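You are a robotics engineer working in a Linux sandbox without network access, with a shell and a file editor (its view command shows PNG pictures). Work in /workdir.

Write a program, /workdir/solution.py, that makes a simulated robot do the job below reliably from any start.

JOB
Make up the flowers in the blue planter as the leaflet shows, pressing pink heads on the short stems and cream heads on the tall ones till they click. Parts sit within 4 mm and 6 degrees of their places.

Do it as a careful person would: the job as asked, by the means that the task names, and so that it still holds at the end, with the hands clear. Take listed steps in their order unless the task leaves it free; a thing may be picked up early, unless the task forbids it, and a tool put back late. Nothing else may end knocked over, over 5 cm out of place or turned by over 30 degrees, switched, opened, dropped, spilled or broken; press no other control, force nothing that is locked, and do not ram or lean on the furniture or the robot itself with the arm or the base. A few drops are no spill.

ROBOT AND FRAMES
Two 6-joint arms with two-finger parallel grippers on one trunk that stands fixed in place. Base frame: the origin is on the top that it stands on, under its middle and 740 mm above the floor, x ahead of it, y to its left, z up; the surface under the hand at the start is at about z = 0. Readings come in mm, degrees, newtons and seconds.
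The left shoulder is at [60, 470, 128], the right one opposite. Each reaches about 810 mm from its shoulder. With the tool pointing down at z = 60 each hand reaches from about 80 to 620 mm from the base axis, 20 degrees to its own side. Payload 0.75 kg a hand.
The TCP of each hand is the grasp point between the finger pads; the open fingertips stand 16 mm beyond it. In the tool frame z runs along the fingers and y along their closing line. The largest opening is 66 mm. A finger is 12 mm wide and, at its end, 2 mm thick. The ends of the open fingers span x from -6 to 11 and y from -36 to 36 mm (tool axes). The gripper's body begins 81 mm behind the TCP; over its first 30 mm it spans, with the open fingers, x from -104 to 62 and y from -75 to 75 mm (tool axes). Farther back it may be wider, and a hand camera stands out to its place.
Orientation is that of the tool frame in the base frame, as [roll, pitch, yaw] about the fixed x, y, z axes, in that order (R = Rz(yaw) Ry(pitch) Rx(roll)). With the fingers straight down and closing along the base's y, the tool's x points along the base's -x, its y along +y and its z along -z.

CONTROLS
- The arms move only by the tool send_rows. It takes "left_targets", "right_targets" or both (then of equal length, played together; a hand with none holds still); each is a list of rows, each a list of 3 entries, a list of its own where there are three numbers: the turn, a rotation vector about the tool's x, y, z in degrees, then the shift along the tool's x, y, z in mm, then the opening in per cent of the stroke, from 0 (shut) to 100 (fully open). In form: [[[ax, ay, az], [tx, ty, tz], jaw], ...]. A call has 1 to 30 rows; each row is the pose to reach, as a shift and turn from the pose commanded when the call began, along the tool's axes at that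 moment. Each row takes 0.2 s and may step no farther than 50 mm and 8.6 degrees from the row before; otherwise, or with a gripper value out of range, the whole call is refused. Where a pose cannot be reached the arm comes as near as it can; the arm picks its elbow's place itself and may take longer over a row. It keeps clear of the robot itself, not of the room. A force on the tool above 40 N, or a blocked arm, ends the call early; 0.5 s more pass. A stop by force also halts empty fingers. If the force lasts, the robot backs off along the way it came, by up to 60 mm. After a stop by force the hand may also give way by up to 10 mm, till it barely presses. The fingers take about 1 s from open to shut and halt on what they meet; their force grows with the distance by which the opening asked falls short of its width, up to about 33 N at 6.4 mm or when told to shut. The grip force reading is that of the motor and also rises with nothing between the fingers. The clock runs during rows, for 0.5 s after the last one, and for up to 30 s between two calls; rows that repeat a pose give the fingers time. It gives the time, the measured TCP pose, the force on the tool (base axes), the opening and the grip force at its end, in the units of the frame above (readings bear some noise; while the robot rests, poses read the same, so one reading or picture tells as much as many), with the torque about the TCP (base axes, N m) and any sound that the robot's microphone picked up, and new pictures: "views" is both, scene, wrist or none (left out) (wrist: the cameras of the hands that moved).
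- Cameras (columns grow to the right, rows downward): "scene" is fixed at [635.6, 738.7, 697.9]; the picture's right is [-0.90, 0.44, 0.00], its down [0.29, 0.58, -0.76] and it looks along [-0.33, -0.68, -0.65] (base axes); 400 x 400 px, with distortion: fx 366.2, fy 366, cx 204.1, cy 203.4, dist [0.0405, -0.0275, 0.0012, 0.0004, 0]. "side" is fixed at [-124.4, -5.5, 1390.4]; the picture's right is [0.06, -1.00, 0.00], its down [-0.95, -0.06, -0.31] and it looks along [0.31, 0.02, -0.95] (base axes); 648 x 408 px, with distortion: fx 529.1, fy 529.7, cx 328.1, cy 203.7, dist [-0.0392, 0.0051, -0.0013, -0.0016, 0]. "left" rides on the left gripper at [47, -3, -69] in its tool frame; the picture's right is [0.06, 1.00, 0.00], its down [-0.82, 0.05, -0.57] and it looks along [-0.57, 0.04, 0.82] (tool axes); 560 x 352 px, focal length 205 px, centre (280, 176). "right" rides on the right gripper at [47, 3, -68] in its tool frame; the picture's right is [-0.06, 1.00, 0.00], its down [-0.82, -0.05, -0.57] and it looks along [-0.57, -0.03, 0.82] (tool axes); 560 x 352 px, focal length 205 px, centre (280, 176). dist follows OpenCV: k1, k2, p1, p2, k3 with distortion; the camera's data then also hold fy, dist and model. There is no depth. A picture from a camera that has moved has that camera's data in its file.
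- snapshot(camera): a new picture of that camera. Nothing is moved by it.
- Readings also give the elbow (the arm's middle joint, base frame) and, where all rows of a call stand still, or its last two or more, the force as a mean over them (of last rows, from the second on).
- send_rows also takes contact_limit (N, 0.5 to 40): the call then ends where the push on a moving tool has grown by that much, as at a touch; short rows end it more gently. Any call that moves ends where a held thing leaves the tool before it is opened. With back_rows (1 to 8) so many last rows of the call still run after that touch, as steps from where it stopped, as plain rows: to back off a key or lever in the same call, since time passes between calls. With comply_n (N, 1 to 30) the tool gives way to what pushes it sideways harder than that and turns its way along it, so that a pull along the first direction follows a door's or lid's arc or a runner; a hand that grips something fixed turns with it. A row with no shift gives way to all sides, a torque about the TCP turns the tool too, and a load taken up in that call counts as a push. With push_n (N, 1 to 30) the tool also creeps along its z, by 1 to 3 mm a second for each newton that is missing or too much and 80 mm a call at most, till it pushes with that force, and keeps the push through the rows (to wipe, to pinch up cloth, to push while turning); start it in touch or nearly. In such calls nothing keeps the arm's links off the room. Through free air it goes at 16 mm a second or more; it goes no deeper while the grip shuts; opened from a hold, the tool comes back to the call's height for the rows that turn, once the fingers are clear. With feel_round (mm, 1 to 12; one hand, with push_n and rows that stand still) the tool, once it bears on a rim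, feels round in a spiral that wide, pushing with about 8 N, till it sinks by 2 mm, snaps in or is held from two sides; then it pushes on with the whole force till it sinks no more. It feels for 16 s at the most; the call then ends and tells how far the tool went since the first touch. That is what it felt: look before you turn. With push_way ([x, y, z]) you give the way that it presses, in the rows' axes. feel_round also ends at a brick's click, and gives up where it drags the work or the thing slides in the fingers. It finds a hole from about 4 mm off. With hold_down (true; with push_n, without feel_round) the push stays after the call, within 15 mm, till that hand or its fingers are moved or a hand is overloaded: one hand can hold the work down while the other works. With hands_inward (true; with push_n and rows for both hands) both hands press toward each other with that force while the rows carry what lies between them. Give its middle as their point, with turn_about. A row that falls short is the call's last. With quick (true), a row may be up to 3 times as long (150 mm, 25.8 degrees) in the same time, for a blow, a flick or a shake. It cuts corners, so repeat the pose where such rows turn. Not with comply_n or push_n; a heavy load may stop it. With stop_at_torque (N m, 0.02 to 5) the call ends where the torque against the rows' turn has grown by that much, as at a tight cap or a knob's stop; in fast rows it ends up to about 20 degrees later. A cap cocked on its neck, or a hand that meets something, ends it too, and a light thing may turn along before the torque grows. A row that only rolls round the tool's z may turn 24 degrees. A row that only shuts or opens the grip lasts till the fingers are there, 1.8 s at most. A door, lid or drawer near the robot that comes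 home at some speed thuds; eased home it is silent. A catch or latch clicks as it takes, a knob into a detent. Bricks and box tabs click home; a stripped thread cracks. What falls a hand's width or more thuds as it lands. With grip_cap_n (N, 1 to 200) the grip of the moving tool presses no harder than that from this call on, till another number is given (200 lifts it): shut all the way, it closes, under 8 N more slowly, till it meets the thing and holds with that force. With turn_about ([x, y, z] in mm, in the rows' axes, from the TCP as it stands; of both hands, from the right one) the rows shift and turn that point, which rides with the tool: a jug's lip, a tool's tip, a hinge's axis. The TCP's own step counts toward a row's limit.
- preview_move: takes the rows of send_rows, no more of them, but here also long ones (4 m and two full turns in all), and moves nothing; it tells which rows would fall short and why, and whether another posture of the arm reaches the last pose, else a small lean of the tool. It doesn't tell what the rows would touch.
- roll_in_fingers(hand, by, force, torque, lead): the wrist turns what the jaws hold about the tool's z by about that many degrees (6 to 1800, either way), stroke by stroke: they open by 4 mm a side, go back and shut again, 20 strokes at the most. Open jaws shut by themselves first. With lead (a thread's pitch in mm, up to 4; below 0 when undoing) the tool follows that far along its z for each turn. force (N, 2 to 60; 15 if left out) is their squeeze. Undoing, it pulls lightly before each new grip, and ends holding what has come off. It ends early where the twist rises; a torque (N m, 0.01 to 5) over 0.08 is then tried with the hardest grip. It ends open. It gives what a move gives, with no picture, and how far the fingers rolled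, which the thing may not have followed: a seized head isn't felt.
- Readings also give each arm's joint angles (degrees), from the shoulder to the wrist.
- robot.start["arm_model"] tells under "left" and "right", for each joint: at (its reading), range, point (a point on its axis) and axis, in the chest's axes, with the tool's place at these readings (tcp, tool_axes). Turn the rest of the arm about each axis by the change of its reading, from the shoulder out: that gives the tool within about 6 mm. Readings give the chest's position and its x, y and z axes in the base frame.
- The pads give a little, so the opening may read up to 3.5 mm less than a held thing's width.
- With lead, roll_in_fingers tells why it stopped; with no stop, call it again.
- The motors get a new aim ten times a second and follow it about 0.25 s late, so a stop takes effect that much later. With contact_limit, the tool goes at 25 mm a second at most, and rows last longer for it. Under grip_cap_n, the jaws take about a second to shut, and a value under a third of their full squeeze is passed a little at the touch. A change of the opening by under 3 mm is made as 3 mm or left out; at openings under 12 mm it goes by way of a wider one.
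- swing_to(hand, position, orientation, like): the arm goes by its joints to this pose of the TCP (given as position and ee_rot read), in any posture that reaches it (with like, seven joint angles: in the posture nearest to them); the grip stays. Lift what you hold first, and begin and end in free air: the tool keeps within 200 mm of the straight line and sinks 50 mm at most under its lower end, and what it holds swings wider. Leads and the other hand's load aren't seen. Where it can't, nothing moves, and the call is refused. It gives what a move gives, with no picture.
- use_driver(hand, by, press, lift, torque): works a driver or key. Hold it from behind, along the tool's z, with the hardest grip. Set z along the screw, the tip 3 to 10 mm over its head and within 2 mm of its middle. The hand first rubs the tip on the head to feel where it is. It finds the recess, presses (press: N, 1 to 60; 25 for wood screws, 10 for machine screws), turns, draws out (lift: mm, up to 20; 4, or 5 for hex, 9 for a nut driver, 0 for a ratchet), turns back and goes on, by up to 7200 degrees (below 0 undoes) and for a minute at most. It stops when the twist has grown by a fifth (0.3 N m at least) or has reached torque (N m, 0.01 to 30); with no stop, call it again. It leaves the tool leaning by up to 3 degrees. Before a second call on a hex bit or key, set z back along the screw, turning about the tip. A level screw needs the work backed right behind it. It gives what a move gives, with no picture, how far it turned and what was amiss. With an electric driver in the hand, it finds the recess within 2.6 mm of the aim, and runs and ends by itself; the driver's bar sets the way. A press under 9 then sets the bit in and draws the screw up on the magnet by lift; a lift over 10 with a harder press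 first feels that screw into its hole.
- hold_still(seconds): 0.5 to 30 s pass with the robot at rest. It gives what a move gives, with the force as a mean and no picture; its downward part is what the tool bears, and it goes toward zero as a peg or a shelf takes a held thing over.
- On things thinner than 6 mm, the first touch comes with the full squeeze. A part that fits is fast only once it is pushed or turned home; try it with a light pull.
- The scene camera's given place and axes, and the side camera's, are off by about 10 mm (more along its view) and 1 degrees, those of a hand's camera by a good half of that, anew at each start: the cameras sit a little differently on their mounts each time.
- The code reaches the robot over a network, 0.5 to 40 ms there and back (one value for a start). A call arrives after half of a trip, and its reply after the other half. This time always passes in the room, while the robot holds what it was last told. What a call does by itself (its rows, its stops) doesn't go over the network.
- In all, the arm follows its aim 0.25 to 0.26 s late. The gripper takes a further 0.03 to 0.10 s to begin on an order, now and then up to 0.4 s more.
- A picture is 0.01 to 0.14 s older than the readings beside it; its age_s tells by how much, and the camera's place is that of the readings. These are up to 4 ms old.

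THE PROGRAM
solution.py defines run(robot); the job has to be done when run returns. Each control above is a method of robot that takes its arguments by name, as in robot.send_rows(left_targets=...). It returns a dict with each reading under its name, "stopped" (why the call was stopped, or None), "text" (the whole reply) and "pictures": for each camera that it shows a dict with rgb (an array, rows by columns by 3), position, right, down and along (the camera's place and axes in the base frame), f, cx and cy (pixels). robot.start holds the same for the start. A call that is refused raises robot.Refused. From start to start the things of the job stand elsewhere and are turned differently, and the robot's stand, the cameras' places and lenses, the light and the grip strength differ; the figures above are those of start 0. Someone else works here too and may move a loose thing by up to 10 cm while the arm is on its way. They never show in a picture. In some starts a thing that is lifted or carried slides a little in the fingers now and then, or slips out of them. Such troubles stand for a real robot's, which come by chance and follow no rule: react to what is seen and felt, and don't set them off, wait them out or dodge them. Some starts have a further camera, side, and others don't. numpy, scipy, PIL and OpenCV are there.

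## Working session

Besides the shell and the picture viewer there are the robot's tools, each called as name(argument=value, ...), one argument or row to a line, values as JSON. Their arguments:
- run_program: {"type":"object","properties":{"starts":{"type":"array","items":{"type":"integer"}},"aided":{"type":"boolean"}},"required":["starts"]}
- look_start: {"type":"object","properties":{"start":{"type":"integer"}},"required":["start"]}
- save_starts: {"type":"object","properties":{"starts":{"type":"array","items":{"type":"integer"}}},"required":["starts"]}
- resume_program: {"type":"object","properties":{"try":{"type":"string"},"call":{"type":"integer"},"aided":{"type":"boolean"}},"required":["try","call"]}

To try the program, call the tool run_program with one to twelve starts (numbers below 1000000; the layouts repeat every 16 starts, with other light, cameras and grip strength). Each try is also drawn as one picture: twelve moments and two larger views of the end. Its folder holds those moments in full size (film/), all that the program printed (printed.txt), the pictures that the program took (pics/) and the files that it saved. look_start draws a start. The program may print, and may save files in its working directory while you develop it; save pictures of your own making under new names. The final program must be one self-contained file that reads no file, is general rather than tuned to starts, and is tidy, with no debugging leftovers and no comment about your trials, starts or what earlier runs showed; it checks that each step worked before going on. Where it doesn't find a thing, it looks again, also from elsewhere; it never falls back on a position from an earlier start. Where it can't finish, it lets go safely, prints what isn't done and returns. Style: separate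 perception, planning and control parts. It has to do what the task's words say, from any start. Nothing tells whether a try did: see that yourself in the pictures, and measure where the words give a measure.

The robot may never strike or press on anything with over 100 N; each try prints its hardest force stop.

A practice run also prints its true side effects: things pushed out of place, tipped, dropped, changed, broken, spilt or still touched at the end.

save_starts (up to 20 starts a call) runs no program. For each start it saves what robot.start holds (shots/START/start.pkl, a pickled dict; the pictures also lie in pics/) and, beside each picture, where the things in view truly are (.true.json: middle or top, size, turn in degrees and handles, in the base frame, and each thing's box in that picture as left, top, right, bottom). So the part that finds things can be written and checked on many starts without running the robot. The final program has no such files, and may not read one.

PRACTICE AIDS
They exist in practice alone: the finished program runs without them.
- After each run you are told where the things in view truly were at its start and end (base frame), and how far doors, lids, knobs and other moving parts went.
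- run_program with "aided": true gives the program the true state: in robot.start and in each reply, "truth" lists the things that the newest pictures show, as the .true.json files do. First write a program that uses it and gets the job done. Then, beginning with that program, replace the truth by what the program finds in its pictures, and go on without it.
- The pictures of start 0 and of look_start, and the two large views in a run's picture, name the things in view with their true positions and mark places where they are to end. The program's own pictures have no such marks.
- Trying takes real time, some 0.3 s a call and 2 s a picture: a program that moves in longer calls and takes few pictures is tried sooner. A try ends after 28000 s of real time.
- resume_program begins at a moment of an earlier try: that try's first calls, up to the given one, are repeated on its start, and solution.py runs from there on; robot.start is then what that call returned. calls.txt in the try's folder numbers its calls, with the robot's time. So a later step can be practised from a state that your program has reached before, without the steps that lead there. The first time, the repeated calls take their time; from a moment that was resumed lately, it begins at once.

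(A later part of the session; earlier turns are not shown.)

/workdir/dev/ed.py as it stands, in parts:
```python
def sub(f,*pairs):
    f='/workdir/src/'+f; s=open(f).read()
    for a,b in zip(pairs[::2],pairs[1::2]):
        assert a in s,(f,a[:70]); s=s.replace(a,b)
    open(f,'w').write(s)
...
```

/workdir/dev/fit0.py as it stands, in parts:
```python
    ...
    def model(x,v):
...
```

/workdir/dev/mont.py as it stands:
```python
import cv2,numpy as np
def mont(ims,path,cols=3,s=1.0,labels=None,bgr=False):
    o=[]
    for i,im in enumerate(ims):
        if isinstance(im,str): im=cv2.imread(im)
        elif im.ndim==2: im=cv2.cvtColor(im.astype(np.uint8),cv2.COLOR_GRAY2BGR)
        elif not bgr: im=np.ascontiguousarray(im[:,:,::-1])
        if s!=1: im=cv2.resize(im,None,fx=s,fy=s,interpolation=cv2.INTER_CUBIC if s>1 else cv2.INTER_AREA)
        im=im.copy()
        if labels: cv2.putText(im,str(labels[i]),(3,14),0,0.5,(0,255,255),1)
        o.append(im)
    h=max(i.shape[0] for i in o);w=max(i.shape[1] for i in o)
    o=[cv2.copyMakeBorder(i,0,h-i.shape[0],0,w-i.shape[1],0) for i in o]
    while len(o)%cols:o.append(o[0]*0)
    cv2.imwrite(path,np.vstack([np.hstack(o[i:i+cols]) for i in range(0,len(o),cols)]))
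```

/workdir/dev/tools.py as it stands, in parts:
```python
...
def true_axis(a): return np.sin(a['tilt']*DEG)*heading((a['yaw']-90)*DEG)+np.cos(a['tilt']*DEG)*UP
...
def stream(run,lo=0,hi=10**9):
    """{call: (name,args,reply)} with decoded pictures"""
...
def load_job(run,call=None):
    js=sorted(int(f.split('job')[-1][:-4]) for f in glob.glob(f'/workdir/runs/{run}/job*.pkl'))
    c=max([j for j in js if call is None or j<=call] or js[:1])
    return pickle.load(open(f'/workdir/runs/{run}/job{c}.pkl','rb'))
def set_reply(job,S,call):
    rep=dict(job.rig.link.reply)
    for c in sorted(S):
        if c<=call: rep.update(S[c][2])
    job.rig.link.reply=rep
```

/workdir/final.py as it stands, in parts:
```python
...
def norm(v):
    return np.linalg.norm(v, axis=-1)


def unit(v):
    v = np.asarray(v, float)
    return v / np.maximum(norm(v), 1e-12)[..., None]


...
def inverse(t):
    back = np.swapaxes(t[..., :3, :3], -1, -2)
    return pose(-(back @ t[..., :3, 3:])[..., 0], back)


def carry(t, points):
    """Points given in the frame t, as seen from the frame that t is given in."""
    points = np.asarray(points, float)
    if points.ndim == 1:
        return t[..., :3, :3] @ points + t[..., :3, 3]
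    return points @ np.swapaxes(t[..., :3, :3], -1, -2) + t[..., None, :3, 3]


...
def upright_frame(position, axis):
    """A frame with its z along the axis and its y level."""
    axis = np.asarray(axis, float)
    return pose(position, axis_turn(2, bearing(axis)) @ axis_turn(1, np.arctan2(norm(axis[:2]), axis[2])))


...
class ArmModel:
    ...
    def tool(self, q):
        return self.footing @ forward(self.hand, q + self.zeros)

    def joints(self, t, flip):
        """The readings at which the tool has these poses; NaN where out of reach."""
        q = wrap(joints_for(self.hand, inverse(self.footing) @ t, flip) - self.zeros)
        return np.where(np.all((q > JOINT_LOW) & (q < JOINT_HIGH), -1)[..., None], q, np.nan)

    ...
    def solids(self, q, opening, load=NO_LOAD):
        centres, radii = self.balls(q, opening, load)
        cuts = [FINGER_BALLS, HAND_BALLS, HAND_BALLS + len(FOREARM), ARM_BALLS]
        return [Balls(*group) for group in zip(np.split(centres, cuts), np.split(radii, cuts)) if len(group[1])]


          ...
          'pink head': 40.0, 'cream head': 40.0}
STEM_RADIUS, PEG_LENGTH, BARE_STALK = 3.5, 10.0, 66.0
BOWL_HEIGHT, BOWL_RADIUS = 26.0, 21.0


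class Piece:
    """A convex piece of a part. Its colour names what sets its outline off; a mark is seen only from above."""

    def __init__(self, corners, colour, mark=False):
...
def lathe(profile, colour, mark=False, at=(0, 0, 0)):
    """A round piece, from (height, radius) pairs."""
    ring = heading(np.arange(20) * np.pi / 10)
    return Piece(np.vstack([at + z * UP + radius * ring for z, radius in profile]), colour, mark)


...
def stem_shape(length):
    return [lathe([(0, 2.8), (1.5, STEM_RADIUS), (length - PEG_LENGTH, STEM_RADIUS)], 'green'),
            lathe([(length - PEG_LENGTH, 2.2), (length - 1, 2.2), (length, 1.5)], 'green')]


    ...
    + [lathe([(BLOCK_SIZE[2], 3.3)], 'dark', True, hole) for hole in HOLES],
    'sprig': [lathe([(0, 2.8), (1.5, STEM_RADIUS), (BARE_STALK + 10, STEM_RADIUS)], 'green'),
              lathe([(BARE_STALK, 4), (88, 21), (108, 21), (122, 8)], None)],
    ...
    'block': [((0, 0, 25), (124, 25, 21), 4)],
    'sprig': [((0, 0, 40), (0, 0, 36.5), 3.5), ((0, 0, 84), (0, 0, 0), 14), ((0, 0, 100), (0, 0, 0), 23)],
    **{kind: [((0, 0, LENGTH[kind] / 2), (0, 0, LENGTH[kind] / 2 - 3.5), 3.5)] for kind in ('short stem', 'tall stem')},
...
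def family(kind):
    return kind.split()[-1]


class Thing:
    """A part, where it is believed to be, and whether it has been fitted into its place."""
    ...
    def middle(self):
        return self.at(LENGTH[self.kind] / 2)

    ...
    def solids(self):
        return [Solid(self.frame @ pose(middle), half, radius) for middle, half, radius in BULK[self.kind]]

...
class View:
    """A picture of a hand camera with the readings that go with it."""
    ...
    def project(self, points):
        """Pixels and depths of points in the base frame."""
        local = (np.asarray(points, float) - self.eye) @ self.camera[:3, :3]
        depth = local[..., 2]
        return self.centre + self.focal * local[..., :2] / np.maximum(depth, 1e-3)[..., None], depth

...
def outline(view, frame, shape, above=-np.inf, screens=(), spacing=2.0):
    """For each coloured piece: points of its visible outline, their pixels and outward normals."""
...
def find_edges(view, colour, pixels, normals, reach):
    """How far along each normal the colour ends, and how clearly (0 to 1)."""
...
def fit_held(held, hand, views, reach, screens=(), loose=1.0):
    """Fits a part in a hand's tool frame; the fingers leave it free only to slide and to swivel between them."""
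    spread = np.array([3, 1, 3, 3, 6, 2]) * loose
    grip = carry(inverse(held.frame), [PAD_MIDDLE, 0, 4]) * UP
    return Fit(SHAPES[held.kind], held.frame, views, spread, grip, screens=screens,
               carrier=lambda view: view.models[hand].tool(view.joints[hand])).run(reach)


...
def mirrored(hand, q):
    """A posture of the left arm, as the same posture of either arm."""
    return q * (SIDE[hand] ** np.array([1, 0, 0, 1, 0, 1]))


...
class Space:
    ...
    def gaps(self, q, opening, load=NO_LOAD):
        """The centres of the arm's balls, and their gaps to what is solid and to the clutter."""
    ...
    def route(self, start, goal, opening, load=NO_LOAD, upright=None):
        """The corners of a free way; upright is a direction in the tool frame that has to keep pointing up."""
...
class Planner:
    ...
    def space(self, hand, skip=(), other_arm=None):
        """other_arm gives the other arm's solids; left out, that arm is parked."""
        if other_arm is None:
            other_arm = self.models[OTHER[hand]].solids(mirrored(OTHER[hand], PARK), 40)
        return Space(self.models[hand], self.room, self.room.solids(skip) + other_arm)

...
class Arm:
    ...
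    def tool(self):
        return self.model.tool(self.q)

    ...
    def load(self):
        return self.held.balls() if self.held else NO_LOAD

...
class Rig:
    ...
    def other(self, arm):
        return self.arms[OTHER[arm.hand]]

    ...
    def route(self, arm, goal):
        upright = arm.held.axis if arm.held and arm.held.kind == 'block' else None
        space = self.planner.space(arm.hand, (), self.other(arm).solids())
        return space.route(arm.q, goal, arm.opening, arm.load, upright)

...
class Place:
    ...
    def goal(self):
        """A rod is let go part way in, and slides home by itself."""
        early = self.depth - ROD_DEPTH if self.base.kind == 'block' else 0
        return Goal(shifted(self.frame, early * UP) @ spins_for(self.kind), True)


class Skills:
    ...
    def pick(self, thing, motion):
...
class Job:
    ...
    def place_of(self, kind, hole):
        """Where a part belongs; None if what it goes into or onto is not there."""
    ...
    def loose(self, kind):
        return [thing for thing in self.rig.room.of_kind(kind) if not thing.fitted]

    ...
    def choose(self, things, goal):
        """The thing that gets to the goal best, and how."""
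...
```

View /workdir/v/a.png

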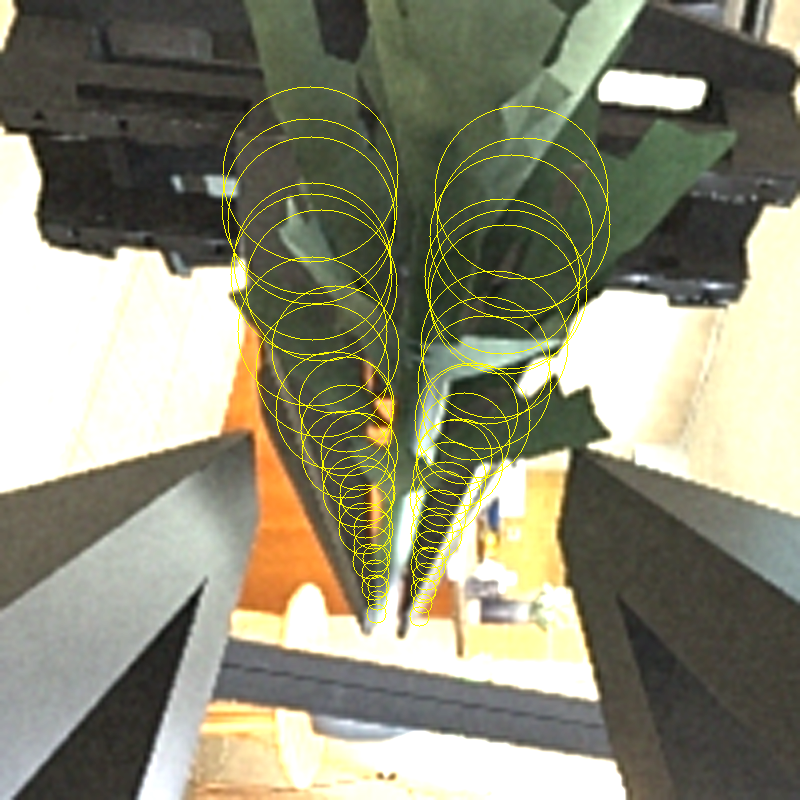

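```bash
cd /workdir/dev && cat >> tools.py <<'EOF'
def truths(d,word=''):
    t=d.get('truth') or []
    return [a for a in (t['things'] if isinstance(t,dict) else t) if word in a['name']]
EOF
python - <<'EOF'
from tools import *
for run,c0,hand,calls in (('028_start9',153,'right',(163,173,174,220,221,266,267,333,334)),('028_start3',315,'right',(323,333,334,336)),('028_start3',315,'left',(336,))):
    S=stream(run,c0,max(calls)+5); job=load_job(run,c0); M=job.rig.link.models
    for c in calls:
        set_reply(job,S,c if hand=='right' else 340); T=job.rig.arms[hand].tool
        a=min(truths(S[c][2],'sprig'),key=lambda a:norm(np.array(a['centre'])-T[:3,3]))
        ax=true_axis(a); foot=np.array(a['centre'])-61*ax
        f,x=carry(inverse(T),foot),T[:3,:3].T@ax
        print(run,c,'foot',f.round(1),'axis',x.round(2),'grip height',((np.array([3,0,4])-f)@x).round(1),a['size'])
S=stream('028_start3',0,341); last=0
for c,(n,k,d) in S.items():
    for h in SIDE:
        r=k.get(h+'_targets')
        if r and r[0][2]==0 and abs(d[h+'_width']-w[h])>3: print(c,h,w[h],d[h+'_width'],round(d['clock']-last,1))
    if 'left_width' in d: last=d['clock']; w={h:d[h+'_width'] for h in SIDE}
EOF
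```

```text
028_start9 163 foot [-37.9  -5.6  45.4] axis [ 0.81  0.07 -0.59] grip height 57.7 [45.0, 45.0, 122.0]
028_start9 173 foot [-36.3   0.2  34.2] axis [ 0.82 -0.01 -0.57] grip height 49.5 [45.0, 45.0, 122.0]
028_start9 174 foot [-36.3   0.2  34.2] axis [ 0.82 -0.01 -0.57] grip height 49.5 [45.0, 45.0, 122.0]
028_start9 220 foot [-34.2   2.1  42.1] axis [ 0.78 -0.05 -0.63] grip height 52.9 [45.0, 45.0, 122.0]
028_start9 221 foot [-34.2   2.1  42.1] axis [ 0.78 -0.05 -0.63] grip height 52.9 [45.0, 45.0, 122.0]
028_start9 266 foot [-33.3  -2.4  38.2] axis [ 0.8   0.02 -0.6 ] grip height 49.6 [45.0, 45.0, 122.0]
028_start9 267 foot [-33.3  -2.4  38.2] axis [ 0.8   0.02 -0.6 ] grip height 49.6 [45.0, 45.0, 122.0]
028_start9 333 foot [49.5 -1.8 20.8] axis [-0.95  0.04 -0.3 ] grip height 49.4 [45.0, 45.0, 122.0]
028_start9 334 foot [49.5 -1.8 20.8] axis [-0.95  0.04 -0.3 ] grip height 49.4 [45.0, 45.0, 122.0]
028_start3 323 foot [17.1  0.8  8. ] axis [-0.98 -0.05  0.18] grip height 13.2 [45.0, 45.0, 122.0]
028_start3 333 foot [-93.7 -21.9  -8.5] axis [0.86 0.33 0.39] grip height 95.2 [45.0, 45.0, 122.0]
028_start3 334 foot [-93.7 -21.9  -8.5] axis [0.86 0.33 0.39] grip height 95.2 [45.0, 45.0, 122.0]
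028_start3 336 foot [-94.  -20.9  -8.8] axis [0.86 0.33 0.39] grip height 95.3 [45.0, 45.0, 122.0]
028_start3 336 foot [ 65.8 -17.9 -23.2] axis [-0.94  0.31  0.16] grip height 68.8 [45.0, 45.0, 122.0]
87 left 32.0 11.0 1.5
118 right 32.0 3.7 1.5
145 left 65.5 58.0 1.3
195 right 32.0 3.9 1.8
232 right 31.7 3.9 1.5
290 right 32.0 3.7 1.5
327 right 31.5 3.9 1.5
341 left 32.0 16.1 1.3
```

```bash
cd /workdir/dev && cat > t31.py <<'EOF'
"""collect gauge cases of a run: (kind, held frame, hand, views) -> /tmp/held_cases.pkl"""
from tools import *
import re
cases=[]
for run in sys.argv[1:]:
    lines=[l.split() for l in open(f'/workdir/runs/{run}/out.txt')]
    S=stream(run); job=load_job(run); M=job.rig.link.models
    cur=None
    for l in lines:
        if not l or not l[0].isdigit(): continue
        c=int(l[0]); t=' '.join(l)
        if l[1]=='PICK': kind=' '.join(l[2:4]) if l[2] not in('sprig','block') else l[2]
        if l[1]=='HOLD': hand='left' if 'left' in l else 'right'
        if l[1]=='closed':
            a=[np.array(x.split(),float) for x in re.findall(r'\[([^\]]*)\]',t)]
            frame=upright_frame(a[0],unit(a[1]))
        if l[1]=='held':
            V=[]
            for cc in (c,c-1):
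                set_reply(job,S,cc); h=list(S[cc][2]['pictures'])[0]; V.append(View(M,h,job.rig.link.reply))
            cur=dict(run=run,call=c,kind=kind,hand=hand,frame=frame,views=V,later=[],truth=truths(S[c][2])); cases.append(cur)
        if l[1]=='gauge' and c>cur['call']:
            set_reply(job,S,c); cur['later'].append(View(M,OTHER[hand],job.rig.link.reply))
pickle.dump(cases,open('/tmp/held_cases.pkl','wb')); print(len(cases))
EOF
python t31.py 028_start0 028_start3 028_start6 028_start9 && python - <<'EOF'
from tools import *
C=pickle.load(open('/tmp/held_cases.pkl','rb'))
for c in C:
    if family(c['kind']) not in('sprig','stem') or not c['later']: continue
    V=[c['views'][1]]+c['later']; hand=c['hand']
    f=fit_held(Thing(c['kind'],c['frame']),hand,V,6,(),2.0)
    out=[]
    for v in V:
        T=v.models[hand].tool(v.joints[hand]); g=Fit(f.shape,T@f.frame,[v],[3,3,3,2,2,1],screens=v.models[hand].solids(v.joints[hand],v.openings[hand])).run(3)
        # keep the depth of the joint fit: measure the width only
        ms=[]
        for piece,P,px,n in outline(v,T@f.frame,f.shape,screens=g.screens):
            m,w=find_edges(v,piece.colour,px,n,3); d=v.project(P)[1]; h=carry(inverse(T@f.frame),P)[:,2]
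            a=unit(np.diff(v.project(carry(T@f.frame,[[0,0,0],[0,0,40]]))[0],axis=0)[0]); s=n@[a[1],-a[0]]
            for side in (1,-1):
                ok=(w>.5)&(h>6)&(h<60)&(s*side>.9)
                ms.append(np.median((m*d/v.focal)[ok]) if ok.sum()>3 else np.nan)
            break
        out.append(3.5+np.mean(ms) if ms else np.nan)
    print(c['run'][4:],c['call'],c['kind'],np.round(out,2),round(f.agreement,2),f.moved[:3].round(1))
EOF
```

```text
71
start0 138 sprig [2.87 3.11] 0.71 [ 2.4 -0.7  0.2]
start0 182 sprig [3.42 3.01] 0.63 [-2.3  0.6 -1.8]
start0 222 sprig [2.47 3.31] 0.54 [ 2.7 -0.3  1.5]
start0 236 sprig [2.98 3.37] 0.75 [ 3.7 -1.3  1. ]
start0 277 short stem [4.2  3.13] 0.75 [1.4 0.  0.4]
start0 321 short stem [3.38 3.1 ] 0.8 [-1.4 -0.6 -1.6]
start0 336 short stem [3.12 3.38] 0.77 [-1.3 -0.3 -2.5]
start0 381 short stem [3.27 3.19] 0.93 [ 0.8 -0.7 -1.7]
start0 564 tall stem [3.22 3.35] 0.96 [ 1.5  0.5 -2.7]
start0 605 tall stem [3.31 3.26] 0.95 [-1.4 -1.1 -1.7]
start0 642 tall stem [3.46 3.37] 0.79 [ 0.8  1.7 -2.9]
start0 680 tall stem [3.56 3.26] 0.99 [ 3.1  0.6 -3.2]
start3 201 sprig [2.89 2.66] 0.6 [ 0.5 -0.8 -1.2]
start3 238 sprig [2.87 3.13] 0.6 [-1.5 -1.2  3.5]
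start3 296 sprig [2.76 3.17] 0.6 [ 0.3 -0.3  0.8]
start6 157 sprig [2.61 2.63] 0.56 [-1.7 -0.2 -0.8]
start6 194 sprig [3.22 2.5 ] 0.64 [ 0.  -0.5  2.3]
start6 430 short stem [3.14 3.27] 0.84 [ 2.7 -0.7 -2.1]
start6 472 short stem [3.38 3.29] 0.8 [ 1.8 -0.4 -2.3]
start6 517 short stem [3.45 3.25] 0.8 [ 1.4 -0.2 -2.4]
start6 711 tall stem [3.36 2.99] 0.98 [ 2.2 -0.6 -1.5]
start6 751 tall stem [3.35 3.37] 0.95 [ 1.5 -0.8 -2. ]
start6 783 tall stem [ nan 3.38] 0.92 [ 1.6 -0.5 -2.3]
start6 816 tall stem [3.12 3.25] 0.98 [ 1.3  0.9 -2.5]
start9 137 sprig [3.02 3.09] 0.69 [ 5.1  0.2 -1.5]
start9 267 sprig [2.31 3.17] 0.6 [ 2.4 -0.5  0.5]
start9 334 sprig [3.22 2.25] 0.71 [-0.9 -0.8  0.6]
start9 373 short stem [3.23 2.81] 0.86 [ 1.2  0.4 -5. ]
start9 414 short stem [3.25 3.26] 0.67 [ 1.3  0.7 -2.4]
start9 456 short stem [3.91 3.02] 0.93 [ 4.4  1.9 -3.3]
start9 472 short stem [3.65 2.9 ] 0.6 [ 3.  -0.2 -3. ]
start9 651 tall stem [2.82 4.02] 0.64 [  4.    1.5 -13.2]
start9 692 tall stem [3.32 3.56] 0.88 [ 4.2  0.  -6.2]
start9 724 tall stem [3.1  3.34] 0.83 [ 2.4  0.9 -4.6]
start9 739 tall stem [3.42 2.82] 0.91 [ 1.9  0.3 -5.2]
start9 784 tall stem [ nan 3.05] 0.95 [ 0.5  0.2 -4.4]
start9 801 tall stem [2.91 4.22] 0.44 [-6.2  1.1 -5. ]
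```

```bash
cd /workdir/dev && python - <<'EOF'
import glob,cv2,sys
from mont import mont
ims=[]
for run,lo,hi in (('028_start9',890,921),('028_start6',1050,1055)):
    for f in sorted(glob.glob(f'/workdir/runs/{run}/s_*.jpg')):
        if lo<=int(f.split('/')[-1].split('_')[1])<=hi and ('held' in f or 'gauge' in f):
            im=cv2.imread(f); ims+=[im[:,k:k+330] for k in range(0,im.shape[1],330)][:2 if 'held' in f else 1]
mont(ims,'/workdir/v/a.png',6,.8,bgr=True)
EOF
cd ..; awk '$1>=890 && $1<=946' runs/028_start9/out.txt | grep "goal\|gauge\|view\|press\|snap\|fitted" | cut -c1-130
```

```text
890 gauge 0.46 38 1 38
890    goal [350.5 148.7 187.1] change [-1.8  0.7 -2.3] sd [0.9 2.9 1.1] tilt [ 1.8 -0.5]
893 gauge 0.47 28 1 40
893    goal [350.6 148.4 186.8] change [ 0.04 -0.39 -0.3 ] sd [0.8 2.6 0.7] tilt [-0.2   0.36]
895 viewpoint right 7.6 [ 94. -95.  22.]
896 gauge 0.3 46 0.89 47
896    goal [350.4 147.7 187.9] change [-0.2 -0.6  1.1] sd [0.34 0.48 0.42] tilt [-1.2  0. ]
903 gauge 0.34 42 0.87 44
903    goal [350.6 148.  187.6] change [ 0.17  0.28 -0.22] sd [0.41 0.46 0.44] tilt [-0.61 -0.63]
905       press 4.4 -0
906       press 8.2 0.2
907       press 11.6 0.1
909 viewpoint right 4.3 [ 94. -94.  18.]
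911 gauge 0.36 56 0.9 46
911    goal [351.5 147.1 188.3] change [-0.8 -0.9 -1.1] sd [2.2 2.1 0.6] tilt [-13.    9.9]
914 viewpoint right 4.6 [-95. -95.  24.]
916 gauge 0.47 53 1 34
916    goal [351.4 149.3 188. ] change [-1.   1.3 -1.4] sd [2.1 2.1 1.3] tilt [10.1 10.9]
919 viewpoint right 4.7 [  -0. -164.   30.]
921 gauge 0.39 31 0.91 31
921    goal [350.8 148.  189.6] change [-1.5 -0.   0.2] sd [0.5 3.  1.2] tilt [ 0.1 -4.1]
924 gauge 0.44 33 0.97 32
924    goal [351.4 147.9 189.6] change [ 0.56 -0.08 -0.03] sd [0.4 2.7 0.8] tilt [0.65 0.4 ]
925 viewpoint right 7.4 [-141.  -83.   31.]
926 gauge 0.41 29 1 33
926    goal [351.3 149.9 188.1] change [-0.1  2.  -1.5] sd [0.38 0.5  0.47] tilt [-0.1  1.3]
932 gauge 0.39 28 0.96 33
932    goal [351.1 150.  187.4] change [-0.11  0.03 -0.73] sd [0.47 0.42 0.41] tilt [ 0.47 -0.65]
938       press 4.7 2.1
939       press 8.4 3.2
940       press 10.9 3.8
941       press 12.7 4.4
942       press 14 5.1
943    ! send_rows {'heard': 'snap'}
943       press 16.2 8.8
```

View /workdir/v/a.png

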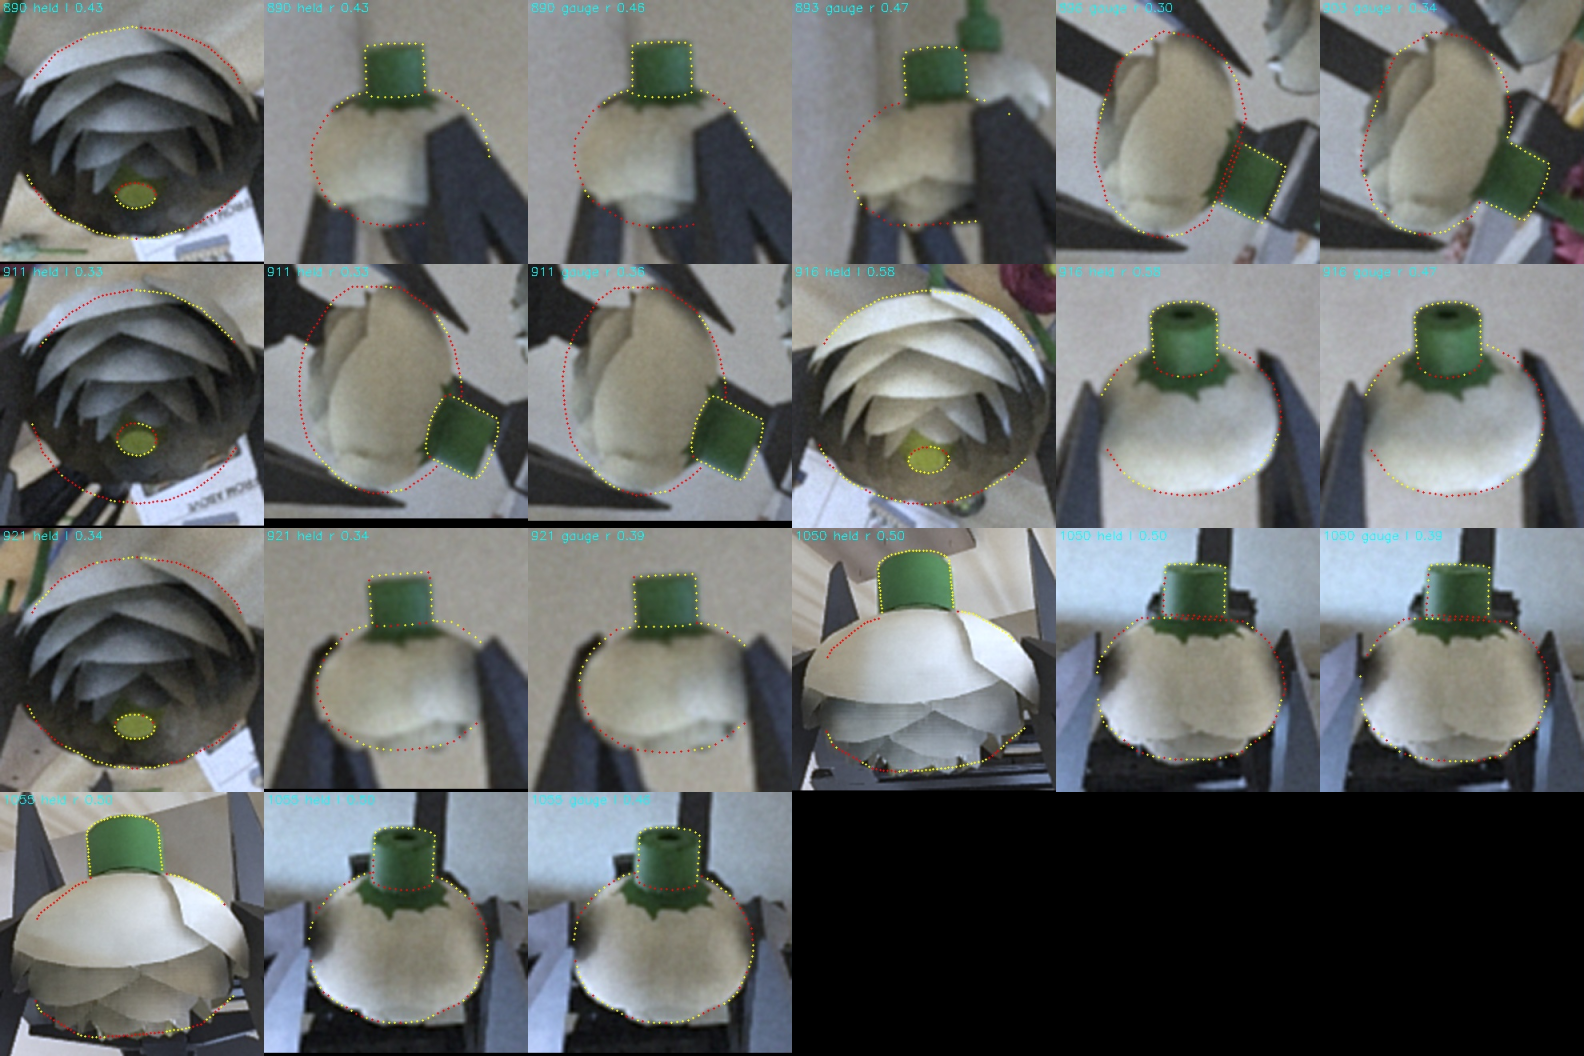

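```bash
cd /workdir/dev && cat > t32.py <<'EOF'
from tools import *
import devlog
for run,c,kind,hole in (('028_start0',258,'sprig',6),('028_start9',354,'sprig',6)):
    job=load_job(run,c); rig=job.rig; S=stream(run,c,c+1); set_reply(job,S,c+1)
    place=job.place_of(kind,hole); thing,tr=job.choose(job.loose(kind),place.goal()); arm=rig.arms[tr.pick.hand]
    print(run,thing.middle,tr.pick.cost,(arm.q/DEG).round(),(tr.pick.postures[0]/DEG).round(),arm.opening,tr.pick.opening)
    sp=rig.planner.space(arm.hand,(),rig.other(arm).solids())
    for q in (arm.q,tr.pick.postures[0]):
        cen,h,s=sp.gaps(q,arm.opening); print(' hard',h.argmin(),h.min().round(1),cen[h.argmin()].round(),' soft',s.argmin(),s.min().round(1),cen[s.argmin()].round(),arm.model.tool(q)[:3,3].round(),arm.model.tool(q)[:3,2].round(2))
    t=time.time(); print(rig.route(arm,tr.pick.postures[0]),time.time()-t)
    print('park->goal',sp.route(mirrored(arm.hand,PARK),tr.pick.postures[0],arm.opening))
    print('start->park',sp.route(arm.q,mirrored(arm.hand,PARK),arm.opening))
print(FINGER_BALLS,HAND_BALLS,ARM_BALLS)
EOF
python t32.py
```

```text
028_start0 [ 549.   -172.48   27.66] 5.227977670783723 [  90.    8.  139. -129.   43.  -29.] [ 35.  45.  45. -10.  88. -61.] 21.8 22
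 hard 73 11.8 [  87. -170.   46.]  soft 94 42.0 [  59. -381.  414.] [167. -49.  91.] [ 0.53  0.77 -0.34]
 hard 62 5.1 [ 468. -165.  181.]  soft 94 42.0 [ 258. -328.  305.] [ 540. -182.  102.] [ 0.14 -0.16 -0.98]
None 3.4302189350128174
park->goal [array([ 0.49,  0.53,  0.91, -0.16,  1.55, -0.97]), array([ 0.62,  0.78,  0.79, -0.18,  1.53, -1.06])]
start->park [array([ 1.66, -0.05,  2.51, -2.06,  0.73, -0.67]), array([-0.26, -0.52,  1.75, -0.  ,  1.57, -0.  ])]
028_start9 [ 599.76 -241.12   26.3 ] 1.28404384194568 [  79.   25.  111. -122.   39.  142.] [ 16.  31.  75.  21.  54. 132.] 21.8 32
 hard 0 18.4 [295.  44.  99.]  soft 94 42.0 [  94. -309.  379.] [277.  44. 101.] [ 0.69  0.66 -0.3 ]
 hard 56 24.0 [ 510. -269.  170.]  soft 94 42.0 [ 245. -419.  360.] [ 585. -264.   92.] [ 0.25  0.37 -0.89]
None 3.3523671627044678
park->goal [array([0.15, 0.2 , 1.22, 0.4 , 1.16, 1.91]), array([0.27, 0.54, 1.32, 0.36, 0.95, 2.3 ])]
start->park [array([ 1.43,  0.28,  2.05, -2.03,  0.7 ,  2.39]), array([ 0.43, -0.37,  1.83, -0.58,  1.35,  0.86]), array([-0.26, -0.52,  1.75, -0.  ,  1.57, -0.  ])]
56 79 95
```

```bash
cd /workdir && for s in 0 6 9; do echo "== $s"; grep -B1 -A1 "snap" runs/028_start$s/out.txt | grep press | awk '{printf "%s/%s ", $3,$4} END{print ""}'; grep fitted runs/028_start$s/out.txt | cut -d' ' -f3- | cut -d']' -f1 | tr '\n' ';' | sed 's/  */ /g'; echo; done; grep -h "   ! " runs/028_start*/out.txt | sed 's/^[0-9]* *//; s/[-0-9.]\+/N/g' | cut -c1-220 | sort | uniq -c; awk '$1>=975 && $1<=990' runs/028_start9/out.txt | cut -c1-150
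```

```text
== 0
15.2/4.9 15.9/7.5 21.4/7.6 32/9.3 23.2/5.5 24.3/8.9 15.5/5.7 16.7/9 15.4/5.9 20.7/9.5 19.4/5.1 26.4/8.9 19.9/5.3 21.2/8.1 
block 0.96 99 [ 0.43 -0.91 0.21;sprig 1 11 [ 0.05 0.49 -0. ;sprig 1 13 [-0.08 0.4 -0.01;sprig 1 8 [ 0.6 0.9 -0.03;short stem 1 80 [ 0.1 -1.9 -0.8;short stem 0.99 82 [0.94 0.02 0.23;short stem 1 95 [-1.9 -0.1 -1.9;pink head 0.83 98 [-1.3 1.3 2.5;pink head 0.8 75 [ 0.4 -1.4 0.8;pink head 0.74 88 [-1.2 -1.9 1.3;tall stem 0.98 84 [-0.68 0.33 -0.02;tall stem 0.86 71 [-0.31 0.32 -0. ;tall stem 0.88 133 [-0.3 -1.4 -0.5;tall stem 0.97 136 [-2.7 -3.3 -0.7;cream head 0.64 59 [-2. 2.8 0.4;cream head 0.59 55 [-0. -0.2 1.1;cream head 0.51 40 [-1.9 3. 1.1;cream head 0.28 35 [-0.5 1.9 1.7;
== 6
17.2/6.7 21.9/9.1 16/5.5 12/8.3 23.8/4.8 26.1/8.1 17.5/5 14.1/8 20.4/5.6 18.5/8 26.7/5.6 27.9/9.1 26.1/7.8 28.7/9.2 
block 0.97 110 [ 1.2 -0.2 0.5;sprig 1 14 [ 0.4 -2. -0.1;sprig 1 14 [-0.28 0.79 -0.02;short stem 0.94 92 [ 2. 0.1 -0.5;short stem 1 107 [ 1.4 -0.7 -0.3;short stem 1 106 [1.5 0.4 0.3;pink head 0.69 82 [-1.6 2. 2. ;pink head 0.89 69 [-2.2 3.3 1.1;pink head 0.82 68 [-0.8 1.6 2.2;tall stem 1 93 [-0.5 -0.84 -0.61;tall stem 0.99 156 [ 0.44 -0.31 0.8 ;tall stem 0.87 137 [ 0.3 -0.2 1. ;tall stem 1 96 [ 3.3 -1.1 0.5;cream head 0.26 31 [-0.7 1.9 0.7;cream head 0.26 22 [-0. 2.7 2.2;cream head 0.35 37 [-0.4 2. 1.8;cream head 0.2 23 [ 0.5 -2.9 0.3;
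== 9
29.9/5.5 33.4/9.2 16/5 16.6/8.8 20/4.4 21.3/8.3 16.3/7 22.2/8.5 14/5.1 16.2/8.8 19.1/4.8 26.6/8.2 15.9/7.1 22.1/9.1 
block 0.95 131 [ 0.2 -0.8 1. ;sprig 1 10 [ 1.5 -1.4 -0.1;sprig 0 0 [ 1. 1. -0.1;sprig 1 12 [ 0.42 -0.56 -0.02;short stem 1 73 [-1.3 0.2 0.6;short stem 1 101 [1.1 1.9 0.1;short stem 1 77 [-0.6 -1.8 -1.9;pink head 0.82 70 [ 0.4 -0.2 1.8;pink head 0.77 64 [-0.1 -1.6 2.2;pink head 0.73 86 [-0.1 -1.5 2.5;tall stem 0.93 21 [ 1.2 -1.7 -0.1;tall stem 0.92 93 [-0.4 1.1 0. ;tall stem 1 126 [-3.4 -0.9 -1.2;tall stem 0.97 74 [1.9 2. 0.9;cream head 0.66 47 [0.75 0.33 0.47;cream head 0.38 35 [-0. -0.5 2.1;cream head 0.32 27 [-0.2 -0.8 -1.6;cream head 0.45 53 [-1.1 3.3 1. ;
     21 ! send_rows {'heard': 'snap'}
      3 ! send_rows {'stopped': 'stopped in row N (left hand): it sank and bears again, or is held from two sides; the commanded pose is now the measured one', 'the left tool went since the first touch': [N, N, N]}
      1 ! send_rows {'stopped': 'stopped in row N (left hand): the force on the tool passed its limit at N N (the readings are from after the stop); the commanded pose is now the measured one'}
      2 ! send_rows {'stopped': 'stopped in row N (right hand): it sank and bears again, or is held from two sides; the commanded pose is now the measured one', 'the right tool went since the first touch': [N, N, N]}
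     14 ! send_rows {'stopped': 'stopped in row N (right hand): the force on the tool passed its limit at N N (the readings are from after the stop); the commanded pose is now the measured one'}
      9 ! send_rows {'the right tool went since the first touch': [N, N, N]}
975       creep [-0.   0.2 -3.3] [ 1.7 -3.   3.3]
976       creep [-0.4  0.5 -2.8] [ 2.3 -1.4  3.9]
977       creep [-0.4  0.7 -1.1] [ 2.2 -4.5  7.6]
977       press 5.1 1.4
978       press 5.5 1.8
979       press 6.7 2.3
980       press 10.1 2.5
981       press 13.3 3.5
982       press 13.3 3.8
983       press 17.8 4.3
984       press 19.1 4.8
985    ! send_rows {'heard': 'snap'}
985       press 26.6 8.2
985 SETBACK the robot refused a move: it found no way there; nothing moved
985 HOLD cream head left 0.5  
985 move right [[87 17 115 -124 61 -96] [-7 -29 97 -5 90 -3] [-15 -30 100 0 90 0]]
987    off [ 0.25 -0.05 -0.19  0.02  0.14  0.23]
987 move left [[-58 20 60 10 92 152] [-51 20 54 -4 96 -144]]
990    off [-0.2  3.4  1.4  0.3  0.6 -0.5]
990 move right [[46 16 91 73 41 -86]]
```

View /workdir/runs/028_start0/film.png

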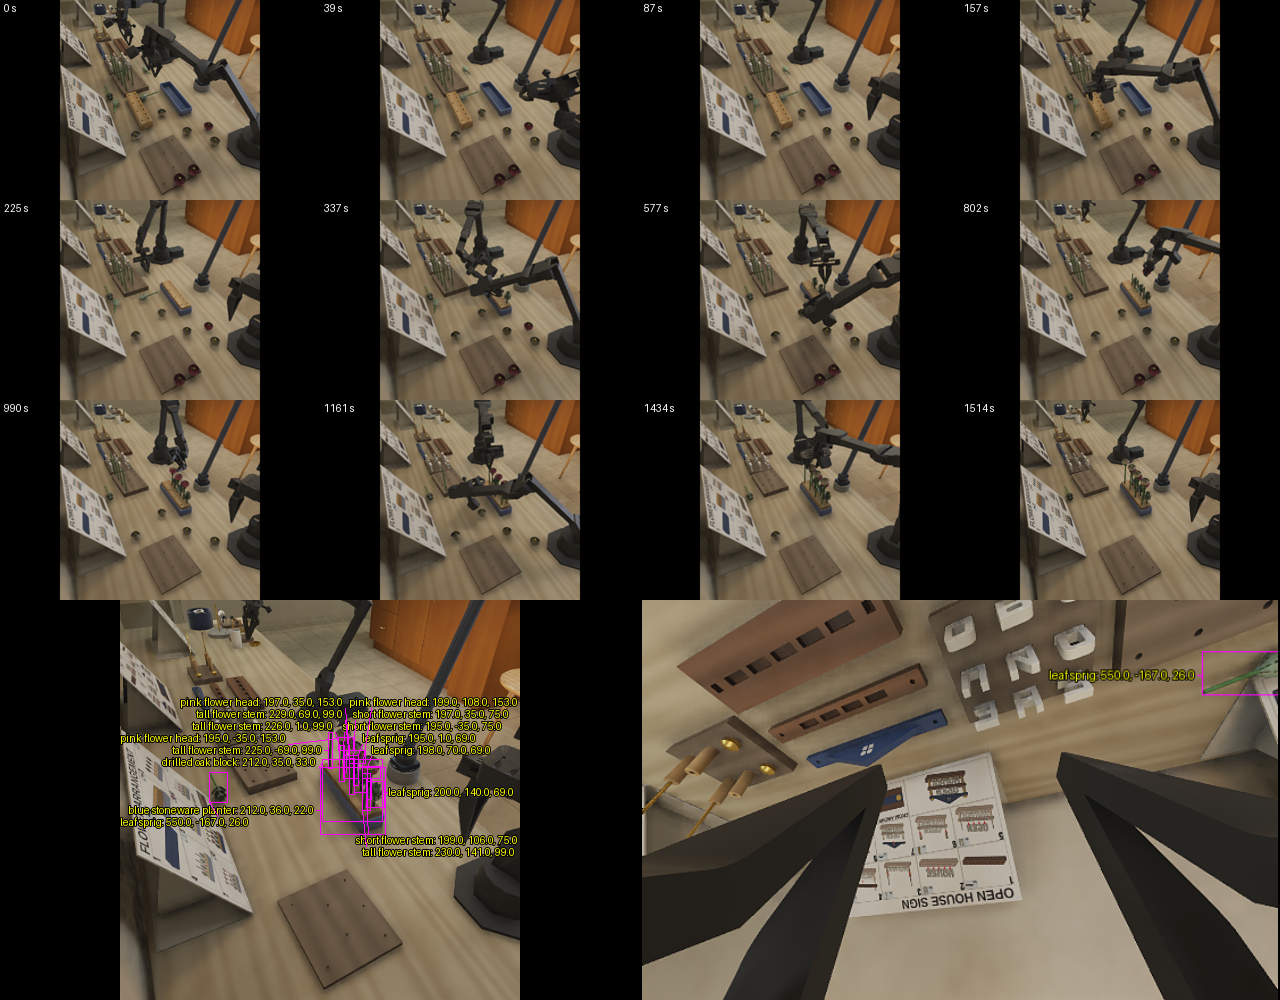

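```bash
cd /workdir && ls start0 start0/pics pics | head -40; ls runs/028_start0/film | head -30; python - <<'EOF'
import json,glob
for s in range(16):
    f=glob.glob(f'/workdir/shots/{s}/pics/*scene*.true.json')[0]; T=json.load(open(f)); T=T['things'] if isinstance(T,dict) else T
    print(s,[(a['name'][:6],a.get('centre') or a.get('middle'),a['yaw']) for a in T if 'planter' in a['name'] or 'block' in a['name']])
print(json.load(open(f)).keys() if isinstance(json.load(open(f)),dict) else '')
EOF
```

```text
pics:

start0:
pics

start0/pics:
000_left.json
000_left.png
000_right.json
000_right.png
000_scene.json
000_scene.png
000_side.json
000_side.png
00_0s.png
01_39s.png
02_87s.png
03_157s.png
04_225s.png
05_337s.png
06_577s.png
07_802s.png
08_990s.png
09_1161s.png
10_1434s.png
11_1514s.png
0 [('blue s', [212.0, 35.0, 22.0], -92.0), ('drille', [437.0, 46.0, 25.0], -91.0)]
1 [('blue s', [227.0, 124.0, 22.0], -101.0), ('drille', [474.0, 70.0, 25.0], -112.0)]
2 [('blue s', [167.0, 45.0, 22.0], -87.0), ('drille', [353.0, 16.0, 25.0], -100.0)]
3 [('blue s', [231.0, 8.0, 22.0], -109.0), ('drille', [466.0, 39.0, 25.0], 94.0)]
4 [('blue s', [285.0, 270.0, 22.0], -90.0), ('drille', [505.0, 256.0, 25.0], -99.0)]
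5 [('blue s', [185.0, 256.0, 22.0], 7.0), ('drille', [462.0, 142.0, 25.0], 117.0)]
6 [('blue s', [190.0, 47.0, 22.0], 83.0), ('drille', [312.0, 97.0, 25.0], 99.0)]
7 [('blue s', [331.0, 88.0, 22.0], -84.0), ('drille', [479.0, 60.0, 25.0], -97.0)]
8 [('blue s', [125.0, 56.0, 22.0], 84.0), ('drille', [385.0, 20.0, 25.0], -90.0)]
9 [('blue s', [334.0, 116.0, 22.0], -91.0), ('drille', [435.0, 120.0, 25.0], -90.0)]
10 [('blue s', [143.0, 5.0, 22.0], 79.0), ('drille', [382.0, 10.0, 25.0], 139.0)]
11 [('blue s', [165.0, 59.0, 22.0], 84.0), ('drille', [423.0, -33.0, 25.0], -89.0)]
12 [('blue s', [185.0, -30.0, 22.0], -90.0), ('drille', [335.0, -30.0, 25.0], -90.0)]
13 [('blue s', [151.0, 160.0, 22.0], 171.0), ('drille', [402.0, 86.0, 25.0], -96.0)]
14 [('blue s', [235.0, 120.0, 22.0], -90.0), ('drille', [429.0, 100.0, 25.0], -83.0)]
15 [('blue s', [195.0, -115.0, 22.0], 105.0), ('drille', [353.0, 70.0, 25.0], 87.0)]
dict_keys(['time_s', 'things'])
```

```bash
cd /workdir/dev && cat ed.py && python - <<'EOF'
from ed import *
sub('b_parts',"STEM_RADIUS, PEG_LENGTH, BARE_STALK = 3.5, 10.0, 66.0","STEM_RADIUS, STALK_RADIUS, PEG_LENGTH, BARE_STALK = 3.3, 3.0, 10.0, 66.0",
"BOWL_HEIGHT, BOWL_RADIUS = 26.0, 21.0\n","""BOWL_HEIGHT, BOWL_RADIUS = 26.0, 21.0
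# The board that the stems come in, and its holes from its middle.
RACK_SIZE = np.array([244.0, 166.0, 31.0])
RACK_HOLES = {'short stem': np.array([[x, 0.0, 0] for x in (-68, -2, 64)]),
              'tall stem': np.array([[x, 58.0, 0] for x in (-99, -33, 33, 99)])}
""",
"[lathe([(0, 2.8), (1.5, STEM_RADIUS), (length","[lathe([(0, 2.7), (1.5, STEM_RADIUS), (length",
"[lathe([(0, 2.8), (1.5, STEM_RADIUS), (BARE_STALK + 10, STEM_RADIUS)], 'green'),","[lathe([(0, 2.4), (1.5, STALK_RADIUS), (BARE_STALK + 10, STALK_RADIUS)], 'green'),",
"""    'sprig': [((0, 0, 40), (0, 0, 36.5), 3.5), ((0, 0, 84), (0, 0, 0), 14), ((0, 0, 100), (0, 0, 0), 23)],""",
"""    'sprig': [((0, 0, 40), (0, 0, 36.5), 3.5)] + [((0, 0, z), (0, 0, 0), r) for z, r in ((72, 10), (84, 14), (100, 23))],""")
EOF
```

```text
def sub(f,*pairs):
    f='/workdir/src/'+f; s=open(f).read()
    for a,b in zip(pairs[::2],pairs[1::2]):
        assert a in s,(f,a[:70]); s=s.replace(a,b)
    open(f,'w').write(s)
def cut(f,a,b,new=''):
    f='/workdir/src/'+f; s=open(f).read(); i=s.index(a); j=s.index(b,i) if b else len(s)
    open(f,'w').write(s[:i]+new+s[j:])Traceback (most recent call last):
  File "<stdin>", line 2, in <module>
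  File "/workdir/dev/ed.py", line 2, in sub
    f='/workdir/src/'+f; s=open(f).read()
                           ~~~~^^^
FileNotFoundError: [Errno 2] No such file or directory: '/workdir/src/b_parts'
```

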